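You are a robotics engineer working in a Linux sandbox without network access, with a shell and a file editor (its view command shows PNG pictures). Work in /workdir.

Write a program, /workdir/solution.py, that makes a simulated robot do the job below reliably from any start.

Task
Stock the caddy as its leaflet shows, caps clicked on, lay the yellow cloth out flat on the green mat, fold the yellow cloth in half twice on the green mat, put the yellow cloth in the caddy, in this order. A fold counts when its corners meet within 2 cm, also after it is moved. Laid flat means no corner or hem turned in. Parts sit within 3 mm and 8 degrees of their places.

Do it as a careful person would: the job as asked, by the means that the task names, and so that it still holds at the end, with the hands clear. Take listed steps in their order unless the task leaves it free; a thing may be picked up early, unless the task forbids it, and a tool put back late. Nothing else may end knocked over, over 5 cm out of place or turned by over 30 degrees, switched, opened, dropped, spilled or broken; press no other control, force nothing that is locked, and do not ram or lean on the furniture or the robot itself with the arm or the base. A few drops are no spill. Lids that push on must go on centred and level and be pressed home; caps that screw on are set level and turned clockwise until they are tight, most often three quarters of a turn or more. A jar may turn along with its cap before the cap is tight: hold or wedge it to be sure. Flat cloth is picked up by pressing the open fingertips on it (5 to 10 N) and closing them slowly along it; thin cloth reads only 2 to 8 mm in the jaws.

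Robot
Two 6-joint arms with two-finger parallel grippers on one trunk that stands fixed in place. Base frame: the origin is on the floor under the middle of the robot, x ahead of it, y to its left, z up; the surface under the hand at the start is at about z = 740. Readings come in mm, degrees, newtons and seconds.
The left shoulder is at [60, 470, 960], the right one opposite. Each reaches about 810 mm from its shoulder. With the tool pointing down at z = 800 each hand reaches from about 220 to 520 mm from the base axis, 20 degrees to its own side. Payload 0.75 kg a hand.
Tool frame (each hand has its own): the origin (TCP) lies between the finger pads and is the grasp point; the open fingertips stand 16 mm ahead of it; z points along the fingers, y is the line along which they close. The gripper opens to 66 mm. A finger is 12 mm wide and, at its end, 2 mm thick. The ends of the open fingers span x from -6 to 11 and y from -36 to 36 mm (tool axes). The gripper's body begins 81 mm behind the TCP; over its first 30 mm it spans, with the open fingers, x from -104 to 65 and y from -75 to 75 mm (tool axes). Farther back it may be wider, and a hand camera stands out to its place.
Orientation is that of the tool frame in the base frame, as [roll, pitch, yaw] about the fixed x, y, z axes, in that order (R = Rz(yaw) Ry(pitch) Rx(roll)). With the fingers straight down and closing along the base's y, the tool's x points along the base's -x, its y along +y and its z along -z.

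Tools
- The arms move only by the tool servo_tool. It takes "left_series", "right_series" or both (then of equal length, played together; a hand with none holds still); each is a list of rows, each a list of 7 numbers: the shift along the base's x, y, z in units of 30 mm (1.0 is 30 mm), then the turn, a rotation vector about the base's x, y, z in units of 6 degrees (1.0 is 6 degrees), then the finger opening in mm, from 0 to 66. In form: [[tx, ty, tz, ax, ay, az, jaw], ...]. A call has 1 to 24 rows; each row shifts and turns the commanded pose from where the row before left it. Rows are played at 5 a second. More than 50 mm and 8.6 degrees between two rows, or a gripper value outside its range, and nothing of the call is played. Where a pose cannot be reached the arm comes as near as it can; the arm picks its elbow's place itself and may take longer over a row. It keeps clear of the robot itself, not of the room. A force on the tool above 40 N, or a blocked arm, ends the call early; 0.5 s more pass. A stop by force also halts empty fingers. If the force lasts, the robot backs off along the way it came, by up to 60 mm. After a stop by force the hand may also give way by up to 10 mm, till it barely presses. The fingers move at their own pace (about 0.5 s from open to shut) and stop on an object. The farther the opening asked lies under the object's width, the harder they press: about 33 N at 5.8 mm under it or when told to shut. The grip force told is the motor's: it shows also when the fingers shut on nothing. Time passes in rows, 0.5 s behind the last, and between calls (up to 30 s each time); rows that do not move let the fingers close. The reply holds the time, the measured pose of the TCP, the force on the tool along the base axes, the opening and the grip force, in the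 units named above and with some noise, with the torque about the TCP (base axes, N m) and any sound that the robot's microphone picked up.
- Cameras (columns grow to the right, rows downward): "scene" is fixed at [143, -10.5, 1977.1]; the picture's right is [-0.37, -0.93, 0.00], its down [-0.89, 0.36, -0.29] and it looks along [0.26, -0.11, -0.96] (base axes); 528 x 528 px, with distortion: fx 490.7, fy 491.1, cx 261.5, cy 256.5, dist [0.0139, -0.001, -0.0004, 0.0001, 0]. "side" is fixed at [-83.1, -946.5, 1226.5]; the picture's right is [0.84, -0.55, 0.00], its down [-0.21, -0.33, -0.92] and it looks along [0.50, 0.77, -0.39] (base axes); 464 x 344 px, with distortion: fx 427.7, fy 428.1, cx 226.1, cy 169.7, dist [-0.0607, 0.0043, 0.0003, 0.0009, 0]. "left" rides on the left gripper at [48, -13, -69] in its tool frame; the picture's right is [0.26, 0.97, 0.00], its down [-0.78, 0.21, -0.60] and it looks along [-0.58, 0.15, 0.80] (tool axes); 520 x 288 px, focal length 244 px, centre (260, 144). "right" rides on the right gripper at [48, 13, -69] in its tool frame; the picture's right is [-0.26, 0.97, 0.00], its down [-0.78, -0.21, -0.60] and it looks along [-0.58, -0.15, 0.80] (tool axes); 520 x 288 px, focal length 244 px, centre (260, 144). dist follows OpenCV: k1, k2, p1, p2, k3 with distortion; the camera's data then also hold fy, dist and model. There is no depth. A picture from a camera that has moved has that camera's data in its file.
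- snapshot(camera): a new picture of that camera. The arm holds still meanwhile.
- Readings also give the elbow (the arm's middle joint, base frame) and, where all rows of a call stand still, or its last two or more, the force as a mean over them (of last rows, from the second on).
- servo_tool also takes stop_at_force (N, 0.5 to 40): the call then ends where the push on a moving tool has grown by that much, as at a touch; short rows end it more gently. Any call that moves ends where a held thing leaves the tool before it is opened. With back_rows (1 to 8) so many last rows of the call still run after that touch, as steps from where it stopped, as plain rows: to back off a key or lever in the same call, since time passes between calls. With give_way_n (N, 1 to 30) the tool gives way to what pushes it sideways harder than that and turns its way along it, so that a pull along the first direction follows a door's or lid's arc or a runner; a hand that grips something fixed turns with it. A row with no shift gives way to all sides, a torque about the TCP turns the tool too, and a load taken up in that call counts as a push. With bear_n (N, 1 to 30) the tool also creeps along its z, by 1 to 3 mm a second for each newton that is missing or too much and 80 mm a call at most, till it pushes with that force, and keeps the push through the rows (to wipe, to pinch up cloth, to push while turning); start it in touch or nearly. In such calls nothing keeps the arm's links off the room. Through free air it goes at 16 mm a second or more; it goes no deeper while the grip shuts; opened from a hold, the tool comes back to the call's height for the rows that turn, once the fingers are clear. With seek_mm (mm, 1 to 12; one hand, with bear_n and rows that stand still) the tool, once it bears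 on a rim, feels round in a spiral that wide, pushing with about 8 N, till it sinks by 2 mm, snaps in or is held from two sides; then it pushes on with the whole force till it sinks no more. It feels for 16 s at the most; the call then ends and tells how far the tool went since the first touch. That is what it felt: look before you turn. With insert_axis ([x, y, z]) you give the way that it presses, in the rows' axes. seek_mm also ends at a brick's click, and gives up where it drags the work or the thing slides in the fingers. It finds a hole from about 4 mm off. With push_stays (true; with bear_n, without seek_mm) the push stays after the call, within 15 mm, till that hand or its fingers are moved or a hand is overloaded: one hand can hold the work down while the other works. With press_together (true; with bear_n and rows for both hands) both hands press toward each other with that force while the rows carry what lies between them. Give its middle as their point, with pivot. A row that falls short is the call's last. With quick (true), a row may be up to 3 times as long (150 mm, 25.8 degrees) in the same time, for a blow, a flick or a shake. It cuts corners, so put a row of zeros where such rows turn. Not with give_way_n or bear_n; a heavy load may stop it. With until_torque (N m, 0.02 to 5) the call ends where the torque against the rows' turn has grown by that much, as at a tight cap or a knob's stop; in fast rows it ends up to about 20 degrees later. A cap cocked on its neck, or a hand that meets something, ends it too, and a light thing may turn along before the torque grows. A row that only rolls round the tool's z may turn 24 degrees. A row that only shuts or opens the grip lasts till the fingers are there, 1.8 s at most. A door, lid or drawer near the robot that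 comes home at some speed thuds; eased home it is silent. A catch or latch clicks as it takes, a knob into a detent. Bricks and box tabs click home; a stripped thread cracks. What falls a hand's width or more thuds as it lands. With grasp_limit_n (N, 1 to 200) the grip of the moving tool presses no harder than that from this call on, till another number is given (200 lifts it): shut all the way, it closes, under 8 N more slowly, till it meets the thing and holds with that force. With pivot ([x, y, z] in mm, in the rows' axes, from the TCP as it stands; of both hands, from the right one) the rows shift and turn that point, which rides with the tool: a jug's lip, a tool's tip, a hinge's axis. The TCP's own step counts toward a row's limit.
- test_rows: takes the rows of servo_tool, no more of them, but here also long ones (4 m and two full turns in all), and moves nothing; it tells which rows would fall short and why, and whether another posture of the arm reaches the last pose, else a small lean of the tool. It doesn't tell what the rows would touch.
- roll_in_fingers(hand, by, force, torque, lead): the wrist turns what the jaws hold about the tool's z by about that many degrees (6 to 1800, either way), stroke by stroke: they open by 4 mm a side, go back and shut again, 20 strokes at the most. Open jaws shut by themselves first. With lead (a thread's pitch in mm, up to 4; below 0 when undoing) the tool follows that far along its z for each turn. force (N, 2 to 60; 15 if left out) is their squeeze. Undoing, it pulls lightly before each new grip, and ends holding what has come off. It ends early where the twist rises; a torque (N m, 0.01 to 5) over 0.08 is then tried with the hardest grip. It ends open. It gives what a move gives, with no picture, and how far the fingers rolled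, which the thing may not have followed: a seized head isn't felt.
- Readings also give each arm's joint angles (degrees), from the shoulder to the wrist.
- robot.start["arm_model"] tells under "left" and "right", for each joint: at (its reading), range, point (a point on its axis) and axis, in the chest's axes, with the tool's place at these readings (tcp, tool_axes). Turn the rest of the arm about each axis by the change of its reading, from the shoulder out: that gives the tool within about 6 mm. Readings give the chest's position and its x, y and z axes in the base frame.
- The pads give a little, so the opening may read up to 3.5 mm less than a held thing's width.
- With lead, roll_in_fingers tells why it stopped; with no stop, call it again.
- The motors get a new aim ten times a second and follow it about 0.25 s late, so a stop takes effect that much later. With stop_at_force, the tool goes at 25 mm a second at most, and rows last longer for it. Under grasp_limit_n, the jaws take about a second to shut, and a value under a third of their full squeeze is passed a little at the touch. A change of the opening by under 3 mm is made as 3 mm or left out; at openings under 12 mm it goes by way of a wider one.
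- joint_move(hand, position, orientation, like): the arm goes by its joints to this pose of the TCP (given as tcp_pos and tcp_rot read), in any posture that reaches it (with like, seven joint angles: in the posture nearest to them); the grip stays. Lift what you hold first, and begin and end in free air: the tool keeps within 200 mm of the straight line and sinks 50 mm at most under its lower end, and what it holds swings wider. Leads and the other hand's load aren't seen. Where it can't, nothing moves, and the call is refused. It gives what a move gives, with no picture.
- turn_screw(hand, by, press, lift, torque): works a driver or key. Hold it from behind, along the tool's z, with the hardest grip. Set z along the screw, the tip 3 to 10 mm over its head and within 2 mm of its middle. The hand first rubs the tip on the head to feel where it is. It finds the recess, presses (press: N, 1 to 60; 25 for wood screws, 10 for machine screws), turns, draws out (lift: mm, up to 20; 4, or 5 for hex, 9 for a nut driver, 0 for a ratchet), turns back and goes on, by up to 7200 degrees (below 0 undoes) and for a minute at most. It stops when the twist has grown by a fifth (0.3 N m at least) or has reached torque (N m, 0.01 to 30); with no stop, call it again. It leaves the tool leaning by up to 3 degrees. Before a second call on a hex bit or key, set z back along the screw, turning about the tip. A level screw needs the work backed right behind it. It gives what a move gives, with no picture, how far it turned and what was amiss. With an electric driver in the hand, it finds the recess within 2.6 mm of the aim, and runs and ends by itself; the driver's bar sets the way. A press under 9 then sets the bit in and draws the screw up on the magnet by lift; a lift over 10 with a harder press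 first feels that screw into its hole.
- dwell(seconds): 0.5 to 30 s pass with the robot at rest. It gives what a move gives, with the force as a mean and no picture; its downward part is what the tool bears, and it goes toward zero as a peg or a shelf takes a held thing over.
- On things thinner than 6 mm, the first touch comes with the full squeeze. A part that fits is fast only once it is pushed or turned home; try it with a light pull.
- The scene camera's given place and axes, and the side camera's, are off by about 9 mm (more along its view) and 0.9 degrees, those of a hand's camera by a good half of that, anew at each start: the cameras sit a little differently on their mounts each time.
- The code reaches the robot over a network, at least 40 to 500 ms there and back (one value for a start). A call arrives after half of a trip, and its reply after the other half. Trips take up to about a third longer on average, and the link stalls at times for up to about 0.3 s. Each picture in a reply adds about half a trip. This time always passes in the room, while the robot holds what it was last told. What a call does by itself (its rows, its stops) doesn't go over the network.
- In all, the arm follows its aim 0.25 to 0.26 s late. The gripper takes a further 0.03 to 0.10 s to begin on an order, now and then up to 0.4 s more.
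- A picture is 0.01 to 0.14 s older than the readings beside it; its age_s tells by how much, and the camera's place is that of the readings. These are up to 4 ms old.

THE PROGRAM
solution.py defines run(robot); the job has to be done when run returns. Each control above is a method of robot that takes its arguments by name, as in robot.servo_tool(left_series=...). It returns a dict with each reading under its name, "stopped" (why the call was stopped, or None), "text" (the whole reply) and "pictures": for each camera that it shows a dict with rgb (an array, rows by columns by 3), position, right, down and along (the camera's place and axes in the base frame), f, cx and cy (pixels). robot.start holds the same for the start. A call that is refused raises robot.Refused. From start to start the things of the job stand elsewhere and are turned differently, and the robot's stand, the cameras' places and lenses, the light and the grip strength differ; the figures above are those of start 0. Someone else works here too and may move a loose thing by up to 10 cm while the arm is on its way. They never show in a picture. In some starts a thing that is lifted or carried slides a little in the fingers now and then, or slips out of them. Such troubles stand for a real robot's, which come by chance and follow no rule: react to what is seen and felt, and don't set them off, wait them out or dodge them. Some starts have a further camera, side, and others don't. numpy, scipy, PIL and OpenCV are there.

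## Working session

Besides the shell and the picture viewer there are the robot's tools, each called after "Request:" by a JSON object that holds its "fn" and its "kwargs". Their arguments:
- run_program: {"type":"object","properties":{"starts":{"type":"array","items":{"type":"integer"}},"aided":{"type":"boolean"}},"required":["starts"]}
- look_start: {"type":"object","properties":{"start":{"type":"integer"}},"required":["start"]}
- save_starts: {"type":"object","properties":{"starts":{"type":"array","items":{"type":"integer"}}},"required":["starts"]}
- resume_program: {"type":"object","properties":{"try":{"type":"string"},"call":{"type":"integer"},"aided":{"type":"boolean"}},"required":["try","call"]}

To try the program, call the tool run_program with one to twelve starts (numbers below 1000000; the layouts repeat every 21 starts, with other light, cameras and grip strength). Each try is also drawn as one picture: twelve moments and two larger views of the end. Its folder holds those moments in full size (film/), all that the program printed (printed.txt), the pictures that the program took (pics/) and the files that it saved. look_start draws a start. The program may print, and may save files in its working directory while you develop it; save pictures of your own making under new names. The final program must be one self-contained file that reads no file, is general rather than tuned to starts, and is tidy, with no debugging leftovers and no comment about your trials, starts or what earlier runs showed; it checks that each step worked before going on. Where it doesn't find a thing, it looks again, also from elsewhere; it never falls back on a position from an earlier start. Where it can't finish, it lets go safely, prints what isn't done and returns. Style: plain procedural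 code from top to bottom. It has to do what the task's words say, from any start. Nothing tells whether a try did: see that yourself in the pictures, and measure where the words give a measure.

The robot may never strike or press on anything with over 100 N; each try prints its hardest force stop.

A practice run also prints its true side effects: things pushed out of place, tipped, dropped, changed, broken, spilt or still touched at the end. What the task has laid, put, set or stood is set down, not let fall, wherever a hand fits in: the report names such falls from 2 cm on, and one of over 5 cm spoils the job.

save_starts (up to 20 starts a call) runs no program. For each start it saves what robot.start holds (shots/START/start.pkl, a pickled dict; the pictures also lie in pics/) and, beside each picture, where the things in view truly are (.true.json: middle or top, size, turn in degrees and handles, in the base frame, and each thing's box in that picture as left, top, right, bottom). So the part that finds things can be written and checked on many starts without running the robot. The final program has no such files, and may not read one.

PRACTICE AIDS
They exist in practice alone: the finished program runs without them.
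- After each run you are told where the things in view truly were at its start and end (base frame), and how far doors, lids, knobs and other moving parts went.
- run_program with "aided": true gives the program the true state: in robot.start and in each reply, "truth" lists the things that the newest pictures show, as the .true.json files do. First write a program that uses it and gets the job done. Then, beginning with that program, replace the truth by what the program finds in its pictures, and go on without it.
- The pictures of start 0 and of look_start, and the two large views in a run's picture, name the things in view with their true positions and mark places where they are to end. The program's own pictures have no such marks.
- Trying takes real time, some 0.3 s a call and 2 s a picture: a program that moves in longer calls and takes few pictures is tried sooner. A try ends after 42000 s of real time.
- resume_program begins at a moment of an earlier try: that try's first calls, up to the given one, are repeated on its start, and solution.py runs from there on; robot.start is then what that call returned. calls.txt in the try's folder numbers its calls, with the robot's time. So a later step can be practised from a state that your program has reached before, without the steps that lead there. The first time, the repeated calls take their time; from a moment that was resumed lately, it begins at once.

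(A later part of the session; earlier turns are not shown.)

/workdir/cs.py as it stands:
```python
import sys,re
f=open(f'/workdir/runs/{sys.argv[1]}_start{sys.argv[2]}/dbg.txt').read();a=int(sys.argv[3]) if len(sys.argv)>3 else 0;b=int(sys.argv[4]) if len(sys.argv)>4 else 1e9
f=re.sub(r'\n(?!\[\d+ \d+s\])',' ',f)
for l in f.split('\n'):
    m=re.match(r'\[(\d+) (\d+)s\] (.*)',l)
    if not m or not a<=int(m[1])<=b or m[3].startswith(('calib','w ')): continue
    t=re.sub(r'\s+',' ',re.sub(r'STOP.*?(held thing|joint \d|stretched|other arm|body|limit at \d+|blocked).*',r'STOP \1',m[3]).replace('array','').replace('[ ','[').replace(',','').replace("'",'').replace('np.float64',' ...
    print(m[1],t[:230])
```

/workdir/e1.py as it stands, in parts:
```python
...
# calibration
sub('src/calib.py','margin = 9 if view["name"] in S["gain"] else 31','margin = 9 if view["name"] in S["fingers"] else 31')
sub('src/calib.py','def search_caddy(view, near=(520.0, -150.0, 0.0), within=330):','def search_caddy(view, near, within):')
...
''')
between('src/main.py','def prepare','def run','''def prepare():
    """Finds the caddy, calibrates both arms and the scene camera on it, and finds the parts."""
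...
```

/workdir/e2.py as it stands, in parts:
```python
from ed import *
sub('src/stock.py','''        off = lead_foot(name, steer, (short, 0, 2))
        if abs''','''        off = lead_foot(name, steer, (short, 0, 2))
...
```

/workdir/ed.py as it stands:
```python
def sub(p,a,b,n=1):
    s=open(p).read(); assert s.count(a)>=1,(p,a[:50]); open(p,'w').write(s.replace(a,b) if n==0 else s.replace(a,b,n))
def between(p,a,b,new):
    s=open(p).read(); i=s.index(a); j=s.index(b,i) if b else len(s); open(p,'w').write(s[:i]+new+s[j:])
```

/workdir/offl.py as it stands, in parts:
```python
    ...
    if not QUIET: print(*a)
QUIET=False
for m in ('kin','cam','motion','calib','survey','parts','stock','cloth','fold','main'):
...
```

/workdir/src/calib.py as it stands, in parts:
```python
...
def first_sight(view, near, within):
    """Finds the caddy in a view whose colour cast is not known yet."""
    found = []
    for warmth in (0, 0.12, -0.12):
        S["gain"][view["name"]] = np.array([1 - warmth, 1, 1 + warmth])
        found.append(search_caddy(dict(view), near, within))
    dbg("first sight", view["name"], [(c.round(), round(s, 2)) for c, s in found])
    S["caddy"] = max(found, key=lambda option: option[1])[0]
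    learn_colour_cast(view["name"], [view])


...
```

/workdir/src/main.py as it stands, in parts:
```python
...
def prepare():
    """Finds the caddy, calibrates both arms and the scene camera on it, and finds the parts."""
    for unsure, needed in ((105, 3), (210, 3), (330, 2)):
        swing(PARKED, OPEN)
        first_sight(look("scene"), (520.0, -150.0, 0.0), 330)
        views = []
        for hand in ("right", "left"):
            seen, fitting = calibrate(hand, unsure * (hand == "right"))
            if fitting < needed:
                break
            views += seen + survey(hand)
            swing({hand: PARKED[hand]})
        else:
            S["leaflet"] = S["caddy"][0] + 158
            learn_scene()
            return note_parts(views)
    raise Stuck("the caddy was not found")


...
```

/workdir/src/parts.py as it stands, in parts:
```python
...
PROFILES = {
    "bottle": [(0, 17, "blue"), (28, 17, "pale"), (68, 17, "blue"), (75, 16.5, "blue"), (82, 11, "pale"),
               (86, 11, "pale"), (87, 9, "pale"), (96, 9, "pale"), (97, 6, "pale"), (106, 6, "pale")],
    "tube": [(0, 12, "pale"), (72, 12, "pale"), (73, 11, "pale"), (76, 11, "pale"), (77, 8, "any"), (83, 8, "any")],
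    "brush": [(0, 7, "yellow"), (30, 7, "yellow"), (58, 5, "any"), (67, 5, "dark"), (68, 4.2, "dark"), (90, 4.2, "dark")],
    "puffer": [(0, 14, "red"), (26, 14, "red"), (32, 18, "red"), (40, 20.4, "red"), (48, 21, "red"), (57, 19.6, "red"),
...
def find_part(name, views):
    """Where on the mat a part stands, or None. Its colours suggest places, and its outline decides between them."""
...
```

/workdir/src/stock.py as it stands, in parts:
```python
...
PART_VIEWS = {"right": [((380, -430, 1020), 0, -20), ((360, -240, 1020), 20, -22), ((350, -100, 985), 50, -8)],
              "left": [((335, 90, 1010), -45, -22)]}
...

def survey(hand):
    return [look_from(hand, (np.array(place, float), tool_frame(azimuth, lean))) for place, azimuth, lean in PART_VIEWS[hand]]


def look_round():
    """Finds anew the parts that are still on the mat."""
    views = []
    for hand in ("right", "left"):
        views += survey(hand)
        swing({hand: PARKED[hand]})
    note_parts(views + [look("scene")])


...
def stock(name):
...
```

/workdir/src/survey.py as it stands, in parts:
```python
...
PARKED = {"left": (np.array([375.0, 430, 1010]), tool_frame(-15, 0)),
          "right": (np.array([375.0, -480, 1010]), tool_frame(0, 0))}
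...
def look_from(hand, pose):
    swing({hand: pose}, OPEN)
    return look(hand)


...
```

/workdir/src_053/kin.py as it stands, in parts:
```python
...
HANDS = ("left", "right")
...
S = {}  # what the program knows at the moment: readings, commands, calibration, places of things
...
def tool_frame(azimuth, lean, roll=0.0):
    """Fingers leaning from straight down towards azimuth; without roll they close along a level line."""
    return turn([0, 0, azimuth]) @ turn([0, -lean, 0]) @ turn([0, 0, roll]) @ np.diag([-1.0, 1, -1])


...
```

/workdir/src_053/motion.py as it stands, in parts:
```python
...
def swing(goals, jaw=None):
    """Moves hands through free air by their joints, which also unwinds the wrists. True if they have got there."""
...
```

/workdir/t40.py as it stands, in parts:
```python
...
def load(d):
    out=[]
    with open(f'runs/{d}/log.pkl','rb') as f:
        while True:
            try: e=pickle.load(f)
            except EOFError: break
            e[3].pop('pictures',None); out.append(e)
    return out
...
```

```bash
cd /workdir && python3 - <<'E'
from ed import *
sub('src/calib.py','for warmth in (0, 0.12, -0.12):','for warmth in (-0.1, 0, 0.1, 0.2):')
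sub('src/main.py','((105, 3), (210, 3), (330, 2))','((135, 3), (210, 3), (330, 2))')
E
cat > t66.py <<'E'
from offl import *
import time,sys
QUIET=True
for run,st,V,T,n in pickle.load(open('surveys.pkl','rb')):
    S.update(st);sv=[v for v in V if v['name'] in HANDS and v['n']<=n];o=[];t0=time.time()
    re=[v for v in sv if v['name']=='right'][-3:]+[v for v in sv if v['name']=='left'][-1:]+[v for v in V if v['name']=='scene' and v['n']<=n][-1:]
    for name in PROFILES:
        r=''
        for vs in (sv,re):
            f=find_part(name,vs);r+=' --' if f is None else ' %.0f'%np.linalg.norm(f-T[name])
        o.append(name[:2]+r)
    print(run[5:],' | '.join(o),round(time.time()-t0),flush=True)
E
python3 t66.py
```

```text
seen bottle [425.82  65.49 -14.45] 0.63 0.93
seen bottle [425.77  65.11  -8.97] 0.6 0.92
seen tube [ 470.14 -372.22    3.73] 0.69 0.86
seen tube [ 470.2  -372.51   -8.65] 0.83 0.91
seen brush [ 278.44 -175.97   14.23] 0.54 0.89
seen brush [ 278.6  -176.28    5.52] 0.51 0.9
seen puffer [367.14  -6.1   -3.02] 0.66 0.88
seen puffer [366.45  -6.96  -9.23] 0.65 0.95
seen lid [ 314.05 -305.06   17.24] 0.62 0.97
seen lid [ 314.41 -306.22  -19.66] 0.36 0.88
seen cap [ 290.62 -383.64   24.82] 0.78 0.82
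seen cap [ 290.63 -383.83   27.61] 0.87 0.73
032_start23 bo 1 1 | tu 1 1 | br 1 1 | pu 1 1 | li 1 1 | ca 1 1 7
seen bottle [ 377.68 -198.53    7.05] 0.54 0.66
seen bottle [ 355.3  -392.26  -28.27] 0.37 0.16
seen bottle [ 377.28 -195.79   15.38] 0.55 0.64
seen bottle [ 357.77 -394.43  -30.41] 0.48 0.23
seen bottle [ 643.   -500.29  -11.79] 0.21 0.17
seen tube [ 357.69 -395.71   40.84] 0.78 0.8
seen tube [ 357.23 -397.74   22.44] 0.88 0.88
seen brush [ 370.94 -284.96   -4.73] 0.62 0.8
seen brush [ 370.12 -288.38   -5.53] 0.56 0.82
seen brush [503.63  65.47   0.41] 0.42 0.38
seen puffer [504.44 -68.78   1.79] 0.76 0.8
seen puffer [503.21 -67.35  24.49] 0.67 0.78
seen lid [ 486.54 -405.3   -15.94] 0.47 0.79
seen lid [ 486.92 -407.94  -26.35] 0.52 0.85
seen cap [375.63  80.67  -8.08] 0.69 0.74
seen cap [370.21  83.67  58.83] 0.83 0.87
032_start24 bo 1 2 | tu 1 2 | br 1 4 | pu 4 4 | li 1 2 | ca 3 5 9
seen bottle [ 309.07 -370.09  -17.1 ] 0.53 0.84
seen bottle [ 309.25 -369.94    1.98] 0.46 0.75
seen bottle [ 395.47 -408.42   34.77] 0.33 0.26
seen bottle [ 506.48 -492.6    18.03] 0.24 0.26
seen tube [ 396.5  -409.96    5.7 ] 0.68 0.89
seen tube [ 396.71 -409.8    -1.98] 0.88 0.92
seen brush [ 301.15 -282.63   25.57] 0.62 0.92
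seen brush [ 301.27 -282.82   26.85] 0.48 0.84
seen brush [525.12 -51.72  13.44] 0.34 0.26
seen puffer [405.29   3.77   0.27] 0.63 0.93
seen puffer [404.87   3.49  -4.49] 0.64 1.0
seen lid [ 473.57 -115.04    7.51] 0.86 0.97
seen lid [ 471.83 -115.33  -29.14] 0.8 0.93
seen cap [ 303.4  -131.29   17.66] 0.79 0.98
seen cap [ 303.08 -130.68    0.19] 0.83 0.93
032_start25 bo 1 1 | tu 1 1 | br 1 1 | pu 1 2 | li 1 1 | ca 1 0 8
seen bottle [ 299.53 -387.92   -1.41] 0.56 0.84
seen bottle [ 299.68 -388.03  -28.29] 0.59 0.82
seen tube [ 373.51 -473.07   -7.88] 0.41 0.84
seen tube [ 295.83 -391.07    7.91] 0.36 0.37
seen tube [ 496.41 -503.81   14.76] 0.33 0.07
seen tube [ 373.68 -473.18  -15.04] 0.5 0.82
seen tube [ 299.66 -389.15  -40.24] 0.44 0.42
seen brush [ 284.29 -308.63  -16.94] 0.55 0.9
seen brush [ 284.28 -308.96  -14.04] 0.67 0.93
seen puffer [414.65 -68.44  -1.93] 0.72 0.96
seen puffer [414.86 -67.47  13.83] 0.68 0.98
seen lid [ 318.69 -152.4   -30.7 ] 0.67 0.93
seen lid [ 320.27 -153.03   29.85] 0.61 0.95
seen cap [ 473.07 -419.18  -48.61] 0.84 0.99
seen cap [ 473.38 -417.53  -26.42] 0.81 0.96
032_start29 bo 1 1 | tu 1 0 | br 1 1 | pu 2 1 | li 0 2 | ca 1 1 8
seen bottle [396.34  26.18 -16.73] 0.51 0.83
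seen bottle [396.13  25.18  -3.3 ] 0.58 0.83
seen tube [ 383.63 -435.67    1.69] 0.69 0.88
seen tube [ 383.78 -436.63   -0.15] 0.85 0.93
seen brush [ 297.17 -288.21   18.3 ] 0.57 0.8
seen brush [ 297.95 -288.8    17.14] 0.41 0.8
seen brush [471.47 -98.03  64.4 ] 0.34 0.37
seen brush [ 501.07 -123.86   47.99] 0.33 0.28
seen puffer [264.31  10.53 -16.58] 0.6 0.71
seen puffer [264.24  10.27 -11.96] 0.71 0.84
seen lid [ 299.5  -344.59   -4.89] 0.45 0.71
seen lid [ 300.24 -344.26  -25.81] 0.57 0.85
seen cap [296.28 -72.78  -2.4 ] 0.73 0.9
seen cap [295.26 -72.72 -28.79] 0.86 0.95
032_start30 bo 1 1 | tu 1 1 | br 1 1 | pu 1 1 | li 1 2 | ca 1 1 9
seen bottle [ 296.08 -162.28   -7.75] 0.59 0.82
seen bottle [ 295.62 -161.62   15.28] 0.43 0.69
seen bottle [ 391.25 -432.98   30.26] 0.36 0.22
seen bottle [ 283.44 -490.81    0.43] 0.19 0.26
seen tube [ 391.07 -434.92   -5.76] 0.61 0.94
seen tube [ 391.04 -434.89    1.57] 0.84 0.91
seen brush [ 283.97 -285.99   -2.24] 0.53 0.89
seen brush [366.68  26.65 -10.33] 0.54 0.45
seen brush [ 283.99 -285.45   -0.81] 0.43 0.91
seen puffer [378.02 -24.85   0.94] 0.7 0.96
seen puffer [377.74 -23.93   4.16] 0.64 0.96
seen lid [ 272.94 -219.76   19.87] 0.52 0.93
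seen cap [272.92  73.98  59.5 ] 0.68 0.84
seen cap [272.57  73.78  76.14] 0.84 0.91
032_start31 bo 1 0 | tu 1 1 | br 1 0 | pu 0 1 | li 1 -- | ca 0 0 9
seen bottle [446.35  70.55   3.3 ] 0.45 0.75
seen bottle [ 313.1  -293.72  -63.88] 0.34 0.12
seen bottle [ 311.08 -297.13   45.42] 0.4 0.18
seen bottle [446.39  70.28  16.84] 0.33 0.68
seen bottle [ 445.45 -407.69  -22.98] 0.29 0.24
seen tube [ 309.82 -294.42    1.2 ] 0.73 0.93
seen tube [ 309.43 -294.41    4.14] 0.81 0.95
seen brush [ 333.34 -156.12    1.5 ] 0.59 0.92
seen brush [ 333.52 -155.41    4.17] 0.5 0.89
seen puffer [299.83 -86.69   0.94] 0.68 0.97
seen puffer [299.99 -86.74   2.47] 0.67 0.96
seen lid [ 388.58 -374.58   32.44] 0.6 0.95
seen lid [ 388.11 -375.05   32.2 ] 0.43 0.83
seen cap [ 390.05 -323.2   -32.39] 0.81 0.98
seen cap [ 390.16 -323.62   49.59] 0.85 0.85
032_start32 bo 0 1 | tu 1 0 | br 1 1 | pu 0 0 | li 1 1 | ca 1 0 8
seen bottle [405.49 -86.47   5.06] 0.59 0.93
seen bottle [405.35 -87.02  10.16] 0.59 0.83
seen tube [ 344.08 -406.49    2.88] 0.77 0.95
seen tube [ 343.97 -406.51   10.21] 0.88 0.88
seen brush [ 304.29 -270.96   15.57] 0.63 0.9
seen brush [ 304.64 -271.23   13.23] 0.55 0.88
seen puffer [360.8  -21.42   2.78] 0.61 0.91
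seen puffer [360.8  -21.03   1.44] 0.55 0.9
seen lid [ 312.16 -326.33   11.16] 0.5 0.8
seen lid [ 312.39 -326.23   38.29] 0.5 0.88
seen cap [ 500.59 -431.69   -8.11] 0.85 0.99
seen cap [ 501.39 -431.63  -22.09] 0.8 0.88
032_start33 bo 0 1 | tu 1 1 | br 1 1 | pu 1 1 | li 0 0 | ca 0 1 7
seen bottle [499.6   30.05  -2.76] 0.47 0.7
seen bottle [ 318.86 -221.51  -18.  ] 0.32 0.2
seen bottle [498.19  29.08  24.25] 0.44 0.66
seen bottle [ 320.2  -225.34   45.57] 0.34 0.29
seen bottle [ 281.11 -499.21   -8.26] 0.24 0.21
seen tube [ 319.96 -224.71   10.25] 0.86 0.9
seen tube [ 319.5  -224.16   11.02] 0.83 0.97
seen brush [ 416.16 -404.93   29.02] 0.69 0.89
seen brush [ 417.54 -404.     29.26] 0.62 0.89
seen puffer [377.48 -84.65  -0.6 ] 0.7 0.98
seen puffer [376.31 -85.14   2.33] 0.63 0.99
seen lid [ 366.99 -415.17    2.65] 0.64 0.98
seen lid [ 367.05 -415.45    6.1 ] 0.63 0.96
seen cap [ 309.41 -282.43  -24.14] 0.65 0.87
seen cap [ 310.06 -282.03   32.25] 0.77 0.73
032_start34 bo 1 2 | tu 1 0 | br 0 1 | pu 2 2 | li 1 1 | ca 1 0 9
seen bottle [444.74 -97.49  -0.34] 0.7 0.95
seen bottle [444.06 -98.32  -8.99] 0.55 0.85
seen bottle [ 304.25 -374.62  -33.35] 0.42 0.16
seen tube [ 304.84 -375.45    4.84] 0.79 0.87
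seen tube [ 304.83 -375.56    1.64] 0.88 0.95
seen brush [ 427.35 -391.23   -9.24] 0.66 0.79
seen brush [ 426.64 -390.67   -5.51] 0.49 0.79
seen brush [487.65  53.62 -13.8 ] 0.41 0.43
seen brush [538.92 -93.64  13.49] 0.34 0.24
seen puffer [408.46  36.3   -2.55] 0.59 0.91
seen puffer [408.39  36.25   6.34] 0.67 0.97
seen lid [ 309.46 -473.64   -1.92] 0.48 0.95
seen lid [ 308.75 -475.54  -16.69] 0.24 0.9
seen cap [ 316.83 -190.16  -45.35] 0.85 0.91
seen cap [ 316.83 -189.35   17.94] 0.83 1.0
032_start38 bo 1 1 | tu 0 0 | br 0 1 | pu 2 2 | li 2 1 | ca 1 1 10
seen bottle [473.1  -21.23   3.11] 0.69 0.9
seen bottle [472.72 -22.11  38.44] 0.6 0.69
seen bottle [ 395.18 -468.99   37.2 ] 0.42 0.26
seen tube [ 396.39 -470.82    2.65] 0.72 0.94
seen tube [ 396.36 -471.09    5.05] 0.88 0.89
seen brush [ 296.77 -253.31   13.74] 0.69 0.81
seen brush [ 296.93 -254.11   18.97] 0.56 0.85
seen puffer [ 421.44 -104.9    -0.02] 0.78 0.97
seen puffer [ 421.51 -104.21   13.89] 0.72 0.77
seen lid [ 344.39 -212.93  -22.82] 0.81 0.9
seen lid [ 344.64 -213.03   -2.8 ] 0.83 0.92
seen cap [ 308.37 -166.     13.35] 0.8 0.92
seen cap [ 307.95 -165.82  -13.78] 0.82 0.78
032_start39 bo 2 3 | tu 1 1 | br 0 1 | pu 2 1 | li 0 0 | ca 1 1 8
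seen bottle [395.48 -36.04  29.17] 0.59 0.64
seen bottle [ 324.58 -260.13  -31.4 ] 0.38 0.18
seen bottle [395.6  -36.05  45.82] 0.53 0.73
seen bottle [ 325.21 -262.22   43.07] 0.36 0.18
seen tube [ 325.57 -261.29   -2.83] 0.8 0.94
seen tube [ 325.   -261.46   -5.31] 0.85 0.91
seen brush [ 302.32 -190.2    13.99] 0.62 0.76
seen brush [391.49   2.75  97.68] 0.45 0.26
seen brush [ 477.19 -110.8    38.24] 0.42 0.37
seen brush [ 302.33 -189.54    6.94] 0.36 0.67
seen puffer [289.7  -49.18 -20.29] 0.62 0.95
seen puffer [289.78 -48.42   4.65] 0.67 0.96
seen lid [ 368.93 -402.6   -28.66] 0.67 0.88
seen lid [ 367.8  -404.12  -13.55] 0.52 1.0
seen cap [ 334.11 -354.03  -25.4 ] 0.82 0.89
seen cap [ 332.8  -354.33   27.81] 0.84 0.88
032_start41 bo 2 2 | tu 0 1 | br 1 1 | pu 1 0 | li 2 1 | ca 1 1 10
seen bottle [ 402.08 -439.54    1.18] 0.49 0.88
seen bottle [ 402.2  -439.84    5.26] 0.53 0.85
seen bottle [ 496.73 -407.62   35.29] 0.47 0.35
seen tube [ 500.48 -407.65   -8.9 ] 0.57 0.93
seen tube [ 501.78 -408.42    2.96] 0.83 0.94
seen brush [ 312.28 -201.09   15.  ] 0.68 0.79
seen brush [ 312.73 -200.42   15.84] 0.54 0.85
seen puffer [392.41  44.    -2.64] 0.59 0.83
seen puffer [392.24  45.06  -2.15] 0.61 0.81
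seen lid [ 317.47 -144.84  -38.84] 0.72 0.93
seen lid [ 318.08 -144.11  -18.51] 0.68 0.89
seen cap [318.29 -24.06  18.91] 0.79 0.91
seen cap [318.03 -23.45  48.79] 0.75 0.84
053_start43 bo 0 0 | tu 1 2 | br 0 0 | pu 2 2 | li 1 1 | ca 1 1 8
seen bottle [ 309.34 -368.91    2.93] 0.53 0.88
seen bottle [ 309.24 -369.04   11.36] 0.49 0.82
seen bottle [ 398.27 -405.94  -57.42] 0.38 0.24
seen tube [ 396.98 -408.47    2.47] 0.7 0.9
seen tube [ 396.8  -408.83   11.22] 0.81 0.9
seen brush [ 301.23 -281.83   26.06] 0.61 0.89
seen brush [ 301.42 -282.56   25.22] 0.65 0.86
seen puffer [404.23   5.42  -6.24] 0.68 0.96
seen puffer [404.4    4.61   0.36] 0.7 0.96
seen lid [ 472.42 -113.67    0.01] 0.85 0.98
seen lid [ 472.01 -113.59  -27.92] 0.83 0.97
seen cap [ 302.59 -130.6   -31.53] 0.85 1.0
seen cap [ 302.92 -130.25   45.42] 0.78 0.97
053_start46 bo 1 0 | tu 1 1 | br 1 1 | pu 1 1 | li 1 1 | ca 0 0 8
seen bottle [309.51  14.01 -60.  ] 0.34 0.49
seen bottle [ 464.92 -514.76    5.34] 0.17 0.14
seen bottle [ 460.87 -432.05  -22.7 ] 0.2 0.13
seen bottle [ 459.54 -427.68  -56.06] 0.46 0.27
seen bottle [314.39  24.77 -26.58] 0.47 0.67
seen bottle [ 635.08 -522.67   -4.45] 0.25 0.19
seen tube [ 461.89 -431.8     6.38] 0.63 0.8
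seen tube [310.84   6.45  -5.66] 0.47 0.32
seen tube [ 463.43 -429.21   -2.76] 0.83 0.89
seen brush [ 327.5  -217.88   -3.7 ] 0.6 0.77
seen brush [ 326.93 -217.36   -3.38] 0.56 0.83
seen puffer [508.   -97.28   8.69] 0.75 0.91
seen puffer [508.72 -96.39  -0.95] 0.69 0.9
seen lid [ 368.32 -410.52   17.94] 0.68 0.76
seen lid [ 369.65 -409.93  -39.26] 0.76 0.97
seen cap [329.98 -90.94 -68.7 ] 0.55 0.84
seen cap [330.06 -90.83 -67.8 ] 0.77 0.84
053_start47 bo 15 4 | tu 3 2 | br 1 1 | pu 2 1 | li 1 2 | ca 2 2 9
seen bottle [ 285.37 -193.82   -1.76] 0.51 0.72
seen bottle [ 284.16 -192.99   12.47] 0.42 0.64
seen bottle [ 373.33 -402.04  -31.3 ] 0.4 0.26
seen bottle [ 655.14 -387.55  -27.8 ] 0.28 0.19
seen tube [ 373.86 -403.68    0.07] 0.72 0.94
seen tube [ 374.18 -403.86   -0.56] 0.88 0.95
seen brush [ 292.08 -319.38   25.47] 0.64 0.89
seen brush [ 292.21 -319.76   25.78] 0.61 0.95
seen puffer [391.7  -33.03  -0.26] 0.74 0.95
seen puffer [390.62 -33.48  15.48] 0.65 0.93
seen lid [358.73 -95.62   4.3 ] 0.74 0.92
seen lid [358.25 -96.18  51.11] 0.76 0.89
seen cap [ 330.21 -415.52   14.03] 0.82 0.96
seen cap [ 330.36 -415.73  -49.91] 0.87 0.95
053_start48 bo 1 2 | tu 1 1 | br 1 1 | pu 1 2 | li 1 1 | ca 1 1 8
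seen bottle [ 303.1  -374.62   -0.06] 0.56 0.85
seen bottle [ 302.98 -374.42   -0.32] 0.52 0.79
seen tube [ 459.81 -467.94   11.59] 0.49 0.86
seen tube [ 304.51 -375.88   18.66] 0.41 0.3
seen tube [ 460.82 -467.57   -8.47] 0.59 0.89
seen brush [ 289.39 -253.22    3.41] 0.6 0.77
seen brush [ 289.38 -253.16    8.73] 0.67 0.95
seen puffer [362.19   4.2    4.34] 0.55 0.97
seen puffer [362.42   4.13  -4.21] 0.63 0.98
seen lid [ 332.86 -228.58  -20.64] 0.64 0.84
seen lid [ 333.36 -227.56   17.12] 0.59 0.97
seen cap [ 388.89 -418.26  -13.49] 0.7 1.0
seen cap [ 389.4  -418.4   -38.04] 0.72 0.98
053_start49 bo 0 0 | tu 1 1 | br 0 0 | pu 1 1 | li 0 1 | ca 1 1 8
seen bottle [ 301.01 -386.79   -7.1 ] 0.57 0.89
seen bottle [ 301.22 -386.75  -13.49] 0.64 0.88
seen tube [ 295.87 -386.13    1.08] 0.33 0.27
seen tube [ 375.07 -472.14   15.33] 0.33 0.79
seen tube [ 457.19 -483.05   60.44] 0.33 0.18
seen tube [ 375.25 -472.23   -9.72] 0.59 0.82
seen brush [ 285.48 -307.08  -19.04] 0.6 0.85
seen brush [ 285.66 -307.49  -14.36] 0.63 0.86
seen puffer [414.48 -67.17  16.87] 0.73 0.92
seen puffer [415.16 -65.67   0.34] 0.69 0.97
seen lid [ 320.02 -151.73  -12.38] 0.73 0.88
seen lid [ 319.93 -151.41   -7.03] 0.58 0.82
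seen cap [ 473.75 -417.5   -10.76] 0.86 0.98
seen cap [ 474.43 -417.14   45.64] 0.83 0.98
053_start50 bo 1 1 | tu 1 1 | br 2 1 | pu 1 1 | li 1 0 | ca 0 1 9
seen bottle [406.15 -84.68  -2.22] 0.59 0.85
seen bottle [405.59 -84.88 -22.8 ] 0.61 0.8
seen tube [ 345.18 -405.61    1.36] 0.77 0.95
seen tube [ 345.03 -404.5     7.53] 0.88 0.94
seen brush [ 305.03 -269.71   13.11] 0.63 0.87
seen brush [ 304.7  -269.47   16.67] 0.58 0.92
seen puffer [361.05 -19.7   -2.81] 0.58 0.89
seen puffer [361.11 -19.1   -6.27] 0.55 0.89
seen lid [ 312.63 -325.61   20.86] 0.52 0.68
seen lid [ 313.01 -324.78    8.25] 0.51 0.79
seen cap [ 502.56 -430.48  -31.01] 0.84 1.0
seen cap [ 502.65 -429.22  -18.38] 0.77 0.98
053_start54 bo 1 1 | tu 2 0 | br 1 1 | pu 1 1 | li 1 0 | ca 1 1 9
seen bottle [420.79  47.37   0.2 ] 0.66 0.87
seen bottle [420.68  46.71  15.9 ] 0.67 0.92
seen tube [314.76 -72.61   4.02] 0.79 0.96
seen tube [314.66 -73.12  13.41] 0.83 0.98
seen brush [ 320.49 -280.49   11.11] 0.6 0.78
seen brush [ 321.06 -280.03   16.78] 0.56 0.81
seen puffer [289.49  10.    -3.07] 0.58 0.98
seen puffer [289.64   9.56   5.61] 0.62 0.97
seen lid [ 323.99 -378.75  -40.49] 0.56 0.95
seen lid [ 324.34 -378.76  -52.64] 0.65 0.92
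seen cap [ 465.6  -398.98  -38.61] 0.67 0.99
seen cap [ 467.51 -398.68   -1.46] 0.83 0.97
053_start56 bo 2 2 | tu 1 1 | br 1 1 | pu 1 1 | li 1 1 | ca 0 2 9
seen bottle [ 278.1  -410.42   -4.82] 0.45 0.83
seen bottle [ 307.58 -310.51  -24.41] 0.35 0.14
seen bottle [ 278.35 -410.13   40.89] 0.43 0.8
seen bottle [ 307.19 -313.22   39.3 ] 0.43 0.17
seen tube [ 306.49 -313.67    7.94] 0.76 0.89
seen tube [ 306.49 -313.81  -13.15] 0.83 0.95
seen brush [ 300.53 -249.55  -18.6 ] 0.65 0.86
seen brush [ 300.63 -250.01  -14.44] 0.47 0.81
seen brush [518.86 -91.71 -17.47] 0.32 0.2
seen brush [462.58 -37.93 -36.03] 0.32 0.25
seen puffer [364.56  12.81  12.58] 0.54 0.94
seen puffer [364.69  12.71  14.79] 0.62 0.99
seen lid [ 313.78 -464.79   -1.75] 0.43 0.86
seen lid [ 313.04 -466.08   23.08] 0.51 0.9
seen cap [ 447.75 -415.43  -41.03] 0.8 0.97
seen cap [ 448.9  -416.67  -19.66] 0.82 0.85
053_start57 bo 1 1 | tu 1 2 | br 1 1 | pu 1 2 | li 1 2 | ca 1 2 10
seen bottle [402.78  62.68  10.38] 0.51 0.88
seen bottle [403.    62.62   6.04] 0.59 0.82
seen tube [ 342.81 -445.64   17.5 ] 0.67 0.85
seen tube [ 342.75 -445.72   15.06] 0.8 0.81
seen brush [ 292.7  -224.62  -37.86] 0.74 0.8
seen brush [ 292.65 -225.11  -35.19] 0.56 0.86
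seen puffer [ 281.61 -433.9     6.41] 0.7 0.97
seen puffer [ 281.39 -434.14   22.57] 0.78 0.98
seen lid [ 319.18 -296.6    64.16] 0.57 0.88
seen lid [ 318.98 -296.8    61.94] 0.7 0.93
seen cap [311.26 -98.6   -6.01] 0.73 0.96
seen cap [312.13 -98.05 -13.94] 0.79 0.97
053_start58 bo 2 2 | tu 1 1 | br 0 1 | pu 1 1 | li 0 1 | ca 2 2 8
seen bottle [ 316.38 -263.26    8.48] 0.55 0.85
seen bottle [ 317.52 -265.79  -79.7 ] 0.4 0.74
seen bottle [ 307.75 -487.06   29.68] 0.43 0.17
seen bottle [ 361.66 -557.34   11.01] 0.25 0.2
seen tube [ 305.92 -488.92   -1.26] 0.6 0.84
seen tube [ 305.89 -489.32    2.07] 0.82 0.86
seen brush [ 400.54 -450.76  -32.7 ] 0.75 0.8
seen brush [ 401.16 -450.52  148.13] 0.75 0.88
seen puffer [ 344.12 -135.71   -1.97] 0.69 0.98
seen puffer [ 344.1  -134.77   -3.89] 0.5 1.0
seen lid [ 282.41 -397.18   51.56] 0.41 0.98
seen lid [ 281.92 -397.21   60.29] 0.43 0.76
seen cap [367.47 -34.67 -16.77] 0.57 0.98
seen cap [367.69 -35.02 -18.04] 0.85 0.93
053_start61 bo 1 3 | tu 1 1 | br 1 1 | pu 2 1 | li 0 1 | ca 1 1 8
```

```bash
cd /workdir && python3 - <<'E'
from ed import *
sub('src/stock.py','''def survey(hand):
    return [look_from(hand, (np.array(place, float), tool_frame(azimuth, lean))) for place, azimuth, lean in PART_VIEWS[hand]]''','''def survey(hand, aside=0.0):
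    return [look_from(hand, (np.add(place, (0, aside, 0)), tool_frame(azimuth, lean)))
            for place, azimuth, lean in PART_VIEWS[hand]]''')
sub('src/stock.py','''def look_round():
    """Finds anew the parts that are still on the mat."""''','''def look_round(attempt):
    """Finds anew the parts that are still on the mat, from other places with each attempt."""''')
sub('src/stock.py','views += survey(hand)\n        swing({hand: PARKED[hand]})\n    note','views += survey(hand, (40.0, 0.0, -60.0)[attempt % 3])\n        swing({hand: PARKED[hand]})\n    note')
sub('src/stock.py','            look_round()','            look_round(attempt)')
sub('offl.py','QUIET=False','QUIET=True')
E
cat t45.py; python3 t45.py 12 050 053 2>&1 | cut -c1-260
```

```text
import sys,re,glob,ast,numpy as np,itertools
for r in sys.argv[2:]:
  for d in sorted(glob.glob(f'runs/{r}_start*')):
    L=open(d+'/dbg.txt').read().split('\n')
    for i,l in enumerate(L):
        m=re.match(r'\[(\d+) \d+s\] (FOLD[%s]) (\[\[.*?\]\]) ([\d.]+) ([\d.]+)'%sys.argv[1],l)
        if m:
            c=np.array(ast.literal_eval(m[3]))
            if m[2]=='FOLD1':
                g=min(([c[0]-c[1],c[2]-c[3]],[c[0]-c[3],c[1]-c[2]]),key=lambda p:sum(np.linalg.norm(v) for v in p)); e=[int(np.linalg.norm(v)) for v in g]
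            else: g=np.ptp(c,axis=0); e=int(max(np.linalg.norm(a-b) for a in c for b in c)),int(max(np.linalg.norm((a-b)[:2]) for a in c for b in c))
            print(d[5:],m[1],m[2],e,np.array(g).tolist(),'top',int(float(m[5])-740),' '.join(L[i+1].split('flaw')[1].split('[[')[0].split()))
050_start1 147 FOLD1 [7, 9] [[0, -6, -4], [1, 9, 3]] top 17 5.1 [145. 299. 146. 298.]
050_start1 179 FOLD2 (24, 24) [6, 24, 7] top 19 9.6 [153. 153. 151. 156.]
050_start1 205 FOLD2 (13, 10) [10, 8, 8] top 21 9.4 [144. 142. 154. 152.]
050_start10 166 FOLD1 [29, 5] [[-12, -6, 26], [1, 2, 5]] top 27 7.0 [151. 297. 147. 300.]
050_start10 199 FOLD2 (12, 11) [7, 11, 5] top 21 9.1 [155. 150. 151. 155.]
050_start10 225 FOLD2 (10, 9) [5, 8, 7] top 22 7.2 [149. 148. 152. 147.]
050_start11 151 FOLD1 [3, 3] [[-2, -2, -1], [-2, -2, -1]] top 13 6.2 [148. 299. 148. 300.]
050_start11 183 FOLD2 (22, 21) [4, 21, 9] top 20 7.1 [155. 156. 149. 154.]
050_start11 209 FOLD2 (10, 8) [5, 7, 9] top 27 6.4 [148. 137. 149. 151.]
050_start15 137 FOLD1 [4, 3] [[-3, 0, -3], [-3, -1, -2]] top 10 5.0 [151. 295. 150. 300.]
050_start15 169 FOLD2 (24, 24) [12, 24, 12] top 19 5.1 [154. 159. 147. 153.]
050_start15 195 FOLD2 (16, 13) [6, 13, 12] top 26 5.4 [148. 151. 138. 148.]
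050_start17 288 FOLD1 [34, 10] [[26, -23, -4], [-4, -2, 10]] top 16 8.8 [152. 295. 150. 303.]
050_start17 323 FOLD2 (35, 35) [22, 31, 5] top 21 9.2 [156. 165. 147. 151.]
050_start17 349 FOLD2 (35, 35) [25, 28, 10] top 25 4.8 [150. 153. 144. 145.]
050_start19 221 FOLD1 [7, 17] [[-7, -1, 2], [13, 5, -11]] top 18 4.9 [149. 293. 152. 300.]
050_start19 253 FOLD2 (24, 24) [12, 21, 7] top 29 11.1 [156. 155. 147. 153.]
050_start19 279 FOLD2 (16, 16) [8, 14, 7] top 31 9.7 [145. 143. 149. 152.]
050_start2 190 FOLD1 [3, 10] [[1, -3, 1], [-1, 10, -1]] top 13 6.0 [147. 298. 148. 300.]
050_start2 222 FOLD2 (22, 22) [3, 22, 7] top 19 5.3 [152. 156. 148. 158.]
050_start2 248 FOLD2 (13, 12) [6, 12, 7] top 28 4.4 [146. 147. 140. 149.]
050_start3 229 FOLD1 [15, 9] [[13, -8, -3], [-4, 1, 8]] top 15 11.9 [149. 294. 146. 297.]
050_start3 261 FOLD2 (22, 21) [21, 5, 6] top 28 11.6 [154. 149. 139. 151.]
050_start3 287 FOLD2 (18, 17) [17, 5, 8] top 27 7.9 [149. 144. 145. 149.]
050_start5 149 FOLD1 [32, 1] [[-1, -32, 3], [-1, 0, -1]] top 17 5.2 [149. 297. 148. 300.]
050_start5 181 FOLD2 (42, 42) [3, 42, 5] top 20 7.0 [156. 152. 146. 151.]
050_start5 207 FOLD2 (34, 33) [7, 33, 8] top 25 7.7 [147. 142. 146. 147.]
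050_start6 128 FOLD1 [3, 9] [[-2, -1, -3], [2, 2, -9]] top 12 6.2 [149. 299. 151. 301.]
050_start6 160 FOLD2 (19, 19) [3, 19, 7] top 20 8.2 [157. 155. 148. 155.]
050_start6 186 FOLD2 (34, 34) [16, 32, 4] top 30 9.7 [150. 156. 152. 144.]
050_start7 158 FOLD1 [5, 4] [[-2, -5, -1], [-4, -1, -1]] top 10 6.6 [150. 292. 147. 302.]
050_start7 190 FOLD2 (15, 12) [6, 11, 10] top 20 6.0 [152. 150. 147. 144.]
050_start7 216 FOLD2 (13, 7) [7, 4, 12] top 22 5.1 [147. 141. 146. 148.]
050_start9 267 FOLD1 [3, 6] [[-2, -2, 1], [-2, 6, -1]] top 12 8.8 [148. 296. 147. 301.]
050_start9 302 FOLD2 (19, 19) [4, 19, 5] top 18 11.0 [155. 151. 148. 159.]
050_start9 328 FOLD2 (9, 8) [3, 8, 8] top 23 5.1 [147. 146. 147. 151.]
053_start43 786 FOLD1 [17, 3] [[-1, -10, -14], [-3, -2, -1]] top 18 9.5 [151. 298. 147. 299.]
053_start43 818 FOLD2 (40, 40) [40, 12, 4] top 24 9.3 [151. 151. 146. 154.]
053_start43 843 FOLD2 (32, 32) [32, 8, 5] top 25 11.0 [146. 149. 149. 144.]
053_start46 448 FOLD1 [4, 7] [[3, 2, 2], [6, 3, 3]] top 13 5.7 [151. 300. 149. 299.]
053_start46 480 FOLD2 (13, 13) [4, 13, 10] top 21 9.2 [155. 154. 150. 155.]
053_start46 505 FOLD2 (13, 8) [3, 8, 13] top 26 7.1 [147. 136. 146. 152.]
053_start47 467 FOLD1 [12, 1] [[2, 5, -11], [-1, -1, -1]] top 16 5.5 [149. 296. 153. 299.]
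053_start47 499 FOLD2 (9, 8) [7, 8, 4] top 18 13.4 [155. 151. 155. 151.]
053_start47 524 FOLD2 (18, 18) [5, 18, 5] top 24 5.7 [149. 152. 152. 146.]
053_start48 418 FOLD1 [2, 13] [[-1, 0, 2], [-3, 8, 10]] top 15 5.4 [148. 296. 148. 297.]
053_start48 450 FOLD2 (8, 7) [7, 6, 5] top 18 7.9 [153. 152. 153. 145.]
053_start48 475 FOLD2 (7, 7) [6, 4, 5] top 21 7.6 [149. 147. 153. 146.]
053_start49 461 FOLD1 [6, 9] [[1, -6, 1], [-8, 5, 0]] top 15 7.9 [149. 298. 144. 301.]
053_start49 493 FOLD2 (17, 15) [14, 11, 11] top 22 7.1 [154. 152. 141. 153.]
053_start49 518 FOLD2 (20, 19) [9, 19, 13] top 28 7.1 [148. 157. 143. 147.]
053_start50 575 FOLD1 [1, 2] [[-1, -1, -1], [-2, 1, -1]] top 10 5.0 [149. 298. 149. 298.]
053_start50 607 FOLD2 (13, 9) [8, 6, 13] top 20 11.4 [156. 153. 148. 153.]
053_start50 635 FOLD2 (11, 7) [2, 7, 11] top 21 8.4 [150. 137. 147. 153.]
053_start54 359 FOLD1 [4, 11] [[3, 3, 1], [4, -5, -9]] top 14 4.5 [149. 299. 150. 302.]
053_start54 391 FOLD2 (14, 14) [2, 14, 4] top 21 7.8 [153. 151. 150. 155.]
053_start54 416 FOLD2 (10, 10) [3, 10, 5] top 20 5.1 [145. 141. 145. 153.]
053_start56 467 FOLD1 [10, 4] [[7, 8, 1], [-2, -3, -3]] top 15 4.9 [148. 294. 149. 302.]
053_start56 499 FOLD2 (17, 17) [16, 8, 3] top 17 10.7 [149. 151. 150. 154.]
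053_start56 524 FOLD2 (19, 19) [16, 13, 3] top 22 8.3 [146. 141. 148. 155.]
053_start57 584 FOLD1 [23, 5] [[18, 14, -3], [3, 4, 1]] top 12 7.9 [147. 298. 151. 301.]
053_start57 616 FOLD2 (28, 27) [16, 25, 8] top 22 7.0 [156. 152. 148. 153.]
053_start57 641 FOLD2 (24, 24) [18, 16, 10] top 26 6.2 [150. 136. 149. 149.]
053_start58 439 FOLD1 [3, 11] [[-2, 1, 2], [2, 1, 11]] top 12 6.0 [148. 297. 151. 298.]
053_start58 471 FOLD2 (21, 18) [15, 16, 17] top 21 7.1 [153. 156. 149. 150.]
053_start58 496 FOLD2 (19, 15) [12, 15, 15] top 29 8.2 [145. 140. 150. 150.]
053_start61 404 FOLD1 [26, 3] [[6, 12, -23], [0, 3, -2]] top 24 7.4 [152. 299. 150. 299.]
053_start61 436 FOLD2 (29, 29) [13, 27, 7] top 29 10.6 [156. 175. 148. 138.]
053_start61 899 FOLD1 [12, 4] [[8, 9, -3], [4, 1, 1]] top 15 8.2 [151. 295. 149. 300.]
053_start61 931 FOLD2 (28, 27) [15, 23, 11] top 24 8.4 [153. 153. 152. 150.]
053_start61 956 FOLD2 (27, 25) [15, 21, 10] top 26 5.4 [151. 138. 147. 147.]
```

```bash
cd /workdir && cat cq.py; python3 cq.py 053 57 61 43 | cut -c1-230
```

```text
import sys,re,subprocess
for st in sys.argv[2:]:
    out=subprocess.run(['python3','cs.py',sys.argv[1],st],capture_output=True,text=True).stdout.split('\n')
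    print('== start',st); line=''
    for l in out:
        m=re.match(r'(\d+) (see \d+|gave up|FOLD\d|END|hang|laid) (\[\[.*\]\]) ([\d.]+) ([\d.]+)',l)
        if m:
            if line: print(line)
            z=[int(c.split()[2])-740 for c in m[3].strip('[]').split('|')]
            line=f'{m[1]} {m[2]} {m[4]} top{float(m[5])-740:.0f} '+(str(z) if m[2].startswith(('see','gave')) else m[3])
        elif ' area ' in l: line+=' fl'+l.split()[4]
        elif ' hem ' in l: line+=' hem '+'/'.join(l.split()[2:4])
        elif ' pinch ' in l: line+=' '+' '.join(a[0].upper()+b for a,b in re.findall(r'(left|right) \(\[.*?\]\) ([\d.]+)',l))
        elif ' slid ' in l: line+=' slid'
        elif 'STOP' in l and 'held thing' not in l: line+=' STOP'
        elif 'stretched' in l: line+=' str'+l.split()[-1]
        elif ' lost ' in l and l.split()[-1]!='0': line+=' lost'+l.split()[-1]
        elif ' width ' in l or 'transfer' in l or 'fold' in l: line+=' '+' '.join(l.split()[1:])
    print(line)
== start 57
 width 32.2 22.1 width 22.6 18.7 width 13.0 22.3 width 33.6 27.4 width 24.6 29.2 width 20.6 29.5
273 see 0 0.27 top55 [1, 12, 1, 1] fl18.7 L4.3
292 see 1 0.25 top51 [1, 10, 1, 1] fl49.7 hem 150/True L22.9 R5.5 str176
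314 see 2 0.28 top45 [1, 1, 6, 1] fl19.9 hem 93/True L8.4 R6.7 str317
340 see 3 0.49 top26 [1, 1, 3, 4] fl99.8 hem 53/True L2.0 R0.0 R10.4 str167
370 see 4 0.89 top22 [1, 1, 1, 1] fl47.1 slid
382 see 5 0.93 top19 [1, 3, 2, 2] fl36.5 slid
394 see 6 0.94 top16 [1, 2, 3, 2] fl40.6 slid
407 see 7 0.96 top13 [1, 5, 2, 2] fl33.0
412 see 8 0.96 top13 [1, 5, 2, 2] fl33.3 slid
424 see 9 0.97 top16 [1, 5, 3, 1] fl29.7 hem 85/True L2.3 R2.3 str226
445 see 10 0.86 top33 [1, 1, 1, 5] fl18.9 slid
457 see 11 0.96 top21 [1, 1, 1, 15] fl44.1 slid
470 see 12 0.98 top17 [1, 1, 1, 2] fl30.6 slid
482 see 13 0.98 top14 [1, 1, 1, 1] fl23.8 slid
494 see 14 0.98 top9 [1, 1, 1, 1] fl14.4 slid
506 see 15 0.99 top11 [1, 1, 2, 1] fl28.7 hem 23/True L2.6 R2.9 str267
527 see 16 0.83 top29 [1, 1, 1, 1] fl26.9 slid
539 see 17 0.99 top12 [1, 1, 2, 1] fl21.7 slid
551 see 18 0.99 top14 [1, 1, 2, 1] fl17.4 slid
563 see 19 1.0 top9 [1, 1, 2, 1] fl13.0 L2.6 R2.6
584 FOLD1 0.5 top12 [[427 264 745|423 -28 742|420 -32 741|409 250 748]] fl7.9 L7.2
616 FOLD2 0.26 top22 [[426 265 742|421 274 750|419 268 750|410 249 743]] fl7.0 R4.6
630 hang 0.21 top84 [[536 -9 742|532 -8 750|531 -15 750|519 -25 742]]
633 laid 0.23 top52 [[554 -211 746|551 -211 756|550 -218 756|536 -226 747]]
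641 FOLD2 0.26 top26 [[554 -211 746|551 -212 756|550 -218 756|536 -227 747]] fl6.2
644 END 0.26 top26 [[554 -211 746|551 -212 756|550 -218 756|536 -227 747]]
== start 61
 width 31.8 26.8 width 22.9 18.3 width 12.9 26.8 width 34.4 25.6 width 24.4 27.5 width 20.4 27.4
263 see 0 0.23 top66 [1, 36, 1, 27] fl30.1 L5.5
282 see 1 0.27 top47 [1, 6, 1, 1] fl22.3 hem 50/True STOP L4.1 R2.6 str133
304 see 2 0.53 top43 [4, 8, 1, 3] fl32.7 hem 69/True L2.2 R2.2 str198
325 see 3 0.75 top30 [4, 3, 1, 22] fl18.0 slid
337 see 4 0.79 top22 [4, 3, 1, 22] fl12.1 hem 48/True L2.6 R2.6 str270
359 see 5 0.88 top30 [1, 2, 1, 1] fl11.0 slid
371 see 6 0.98 top19 [1, 2, 1, 15] fl7.8 slid
383 see 7 1.0 top18 [1, 2, 1, 18] fl7.2 L2.6 R2.6
404 FOLD1 0.5 top24 [[423 265 741|426 -28 741|426 -31 743|417 253 764]] fl7.4 L3.0
436 FOLD2 0.28 top29 [[423 265 741|414 268 748|416 288 743|427 261 748]] fl10.6 fold: AGAIN
441 see 0 0.28 top29 [1, 8, 3, 8] fl9.0 L10.7
460 see 1 0.31 top39 [12, 1, 1, 16] fl39.5 hem 60/True L5.9 R6.7 str220
481 see 2 0.27 top38 [1, 8, 12, 14] fl24.2 hem 128/True L2.6 R10.4 str312 fold: dropped [2.6 0.0]
514 see 3 0.38 top38 [1, 5, 1, 1] fl42.0 L3.3
533 see 4 0.29 top59 [1, 27, 2, 20] fl35.5 hem 90/True L11.5 R8.9 str324
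566 see 5 0.27 top65 [11, 1, 5, 15] fl24.1 L12.2
585 see 6 0.39 top33 [25, 19, 18, 33] fl67.9 hem 60/True L3.0 R4.4 str204
606 see 7 0.31 top40 [23, 16, 1, 33] fl30.3 hem 79/True L11.1 R11.5 str323 fold: dropped [11.5 0.0]
643 see 8 0.23 top60 [16, 1, 25, 28] fl65.2 L3.0
662 see 9 0.39 top36 [4, 1, 20, 26] fl69.4 hem 101/True L10.4 R3.3 str183
684 see 10 0.46 top44 [4, 1, 16, 1] fl108.0 hem 51/True L5.9 R12.9 str215 fold: dropped [2.2 0.0]
711 see 11 0.45 top50 [1, 14, 50, 1] fl77.3 hem 56/True L13.3 R9.2 str340 fold: dropped [3.7 0.0]
744 see 12 0.31 top47 [3, 4, 33, 35] fl34.5 L3.7
763 see 13 0.33 top46 [1, 1, 1, 24] fl72.2 hem 105/True L14.4 R2.2 str169
784 see 14 0.6 top33 [12, 1, 1, 1] fl23.6 hem 32/True L2.2 R2.6 str245
808 see 15 0.82 top30 [1, 1, 1, 1] fl13.9 slid
820 see 16 0.89 top21 [1, 1, 1, 1] fl16.0 slid
832 see 17 0.94 top15 [1, 1, 1, 1] fl7.5 slid
844 see 18 0.97 top14 [1, 1, 1, 1] fl7.9 hem 31/True L2.6 R2.6 str271
866 see 19 0.89 top28 [1, 1, 1, 1] fl7.7 slid
878 see 20 0.98 top8 [1, 1, 1, 1] fl6.0 L2.6 R2.6
899 FOLD1 0.51 top15 [[420 261 748|426 -24 742|422 -25 741|412 252 751]] fl8.2 L4.4
931 FOLD2 0.27 top24 [[420 263 741|424 273 752|412 265 750|409 250 743]] fl8.4 R4.4
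945 hang 0.21 top87 [[535 -62 741|536 -57 745|529 -63 746|521 -76 742]]
948 laid 0.24 top54 [[556 -271 745|557 -264 755|550 -269 754|542 -284 747]]
956 FOLD2 0.26 top26 [[556 -270 745|557 -263 755|550 -268 754|542 -284 747]] fl5.4
959 END 0.26 top26 [[556 -270 745|557 -263 755|550 -268 754|542 -284 747]]
== start 43
 width 32.0 20.6 width 22.6 20.5 width 13.3 20.9 width 35.1 19.6 width 24.6 21.0 width 20.7 20.9
240 see 0 0.27 top56 [1, 9, 1, 1] fl20.9 L10.5
259 see 1 0.25 top60 [1, 25, 5, 1] fl17.7 hem 107/True L10.9 R6.2 str144
280 see 2 0.22 top77 [51, 29, 20, 2] fl17.1 hem 148/True lost4 L9.8 R4.3 str182
303 see 3 0.38 top42 [2, 19, 7, 1] fl34.9 hem 74/True L2.7 R2.3 str233
324 see 4 0.51 top56 [1, 56, 1, 3] fl53.1 hem 58/True L0.0 R6.2 L8.6 fold: dropped [0.0 3.1]
357 see 5 0.44 top42 [1, 42, 1, 1] fl56.6 L2.7
376 see 6 0.43 top46 [1, 6, 3, 1] fl33.9 hem 44/True L5.9 R10.9 str230 fold: dropped [3.9 0.0]
404 see 7 0.17 top59 [12, 1, 1, 26] fl19.7 L3.5
423 see 8 0.34 top39 [4, 1, 10, 7] fl64.7 hem 71/True L11.3 R3.5 str222
447 see 9 0.68 top37 [3, 1, 1, 1] fl18.6 hem 105/True STOP L3.1 R0.0 STOP R2.7 str162
479 see 10 0.66 top43 [15, 1, 6, 1] fl23.3 hem 70/True L3.5 R10.1 str180
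500 see 11 0.79 top27 [1, 1, 1, 10] fl20.3 slid
512 see 12 0.9 top22 [5, 1, 5, 9] fl35.4 slid
524 see 13 0.9 top21 [3, 1, 4, 11] fl13.0 slid
536 see 14 0.9 top21 [5, 1, 5, 9] fl24.9 hem 9/True L2.7 R2.3 str256
557 see 15 0.8 top30 [1, 1, 6, 14] fl15.8 slid
569 see 16 0.95 top14 [2, 1, 4, 14] fl12.9 slid
581 see 17 0.99 top15 [1, 1, 5, 15] fl15.4 slid
593 see 18 0.98 top15 [1, 1, 5, 15] fl14.2 slid
605 see 19 0.99 top15 [3, 1, 5, 15] fl11.6 L9.4 R11.7
632 see 0 0.29 top56 [2, 7, 18, 14] fl50.6 L9.4
651 see 1 0.32 top44 [14, 1, 9, 13] fl45.2 hem 61/True L3.5 R5.5 str212
672 see 2 0.4 top33 [8, 18, 5, 14] fl39.3 hem 96/True L2.7 R3.9 str252
694 see 3 0.45 top30 [14, 1, 2, 11] fl46.1 hem 77/True L3.1 R2.3 str239
720 see 4 0.47 top46 [5, 1, 3, 12] fl70.5 hem 71/True L2.3 R8.2 str232
741 see 5 0.85 top30 [1, 1, 1, 13] fl9.3 slid
753 see 6 0.97 top13 [5, 1, 7, 13] fl8.8 slid
765 see 7 0.98 top12 [5, 1, 7, 11] fl7.4 L2.7 R2.7
786 FOLD1 0.51 top18 [[423 -29 744|416 261 747|419 263 748|424 -19 758]] fl9.5 L3.5
818 FOLD2 0.26 top24 [[397 271 743|417 263 745|419 265 747|379 259 744]] fl9.3 R9.4
832 hang 0.21 top81 [[499 0 745|510 -1 744|513 1 746|475 -8 745]]
835 laid 0.24 top52 [[531 -197 753|542 -206 748|542 -202 751|510 -206 748]]
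843 FOLD2 0.27 top25 [[528 -198 753|541 -205 748|542 -202 751|510 -206 748]] fl11.0
846 END 0.27 top25 [[528 -198 753|541 -205 748|542 -202 751|510 -206 748]]
```

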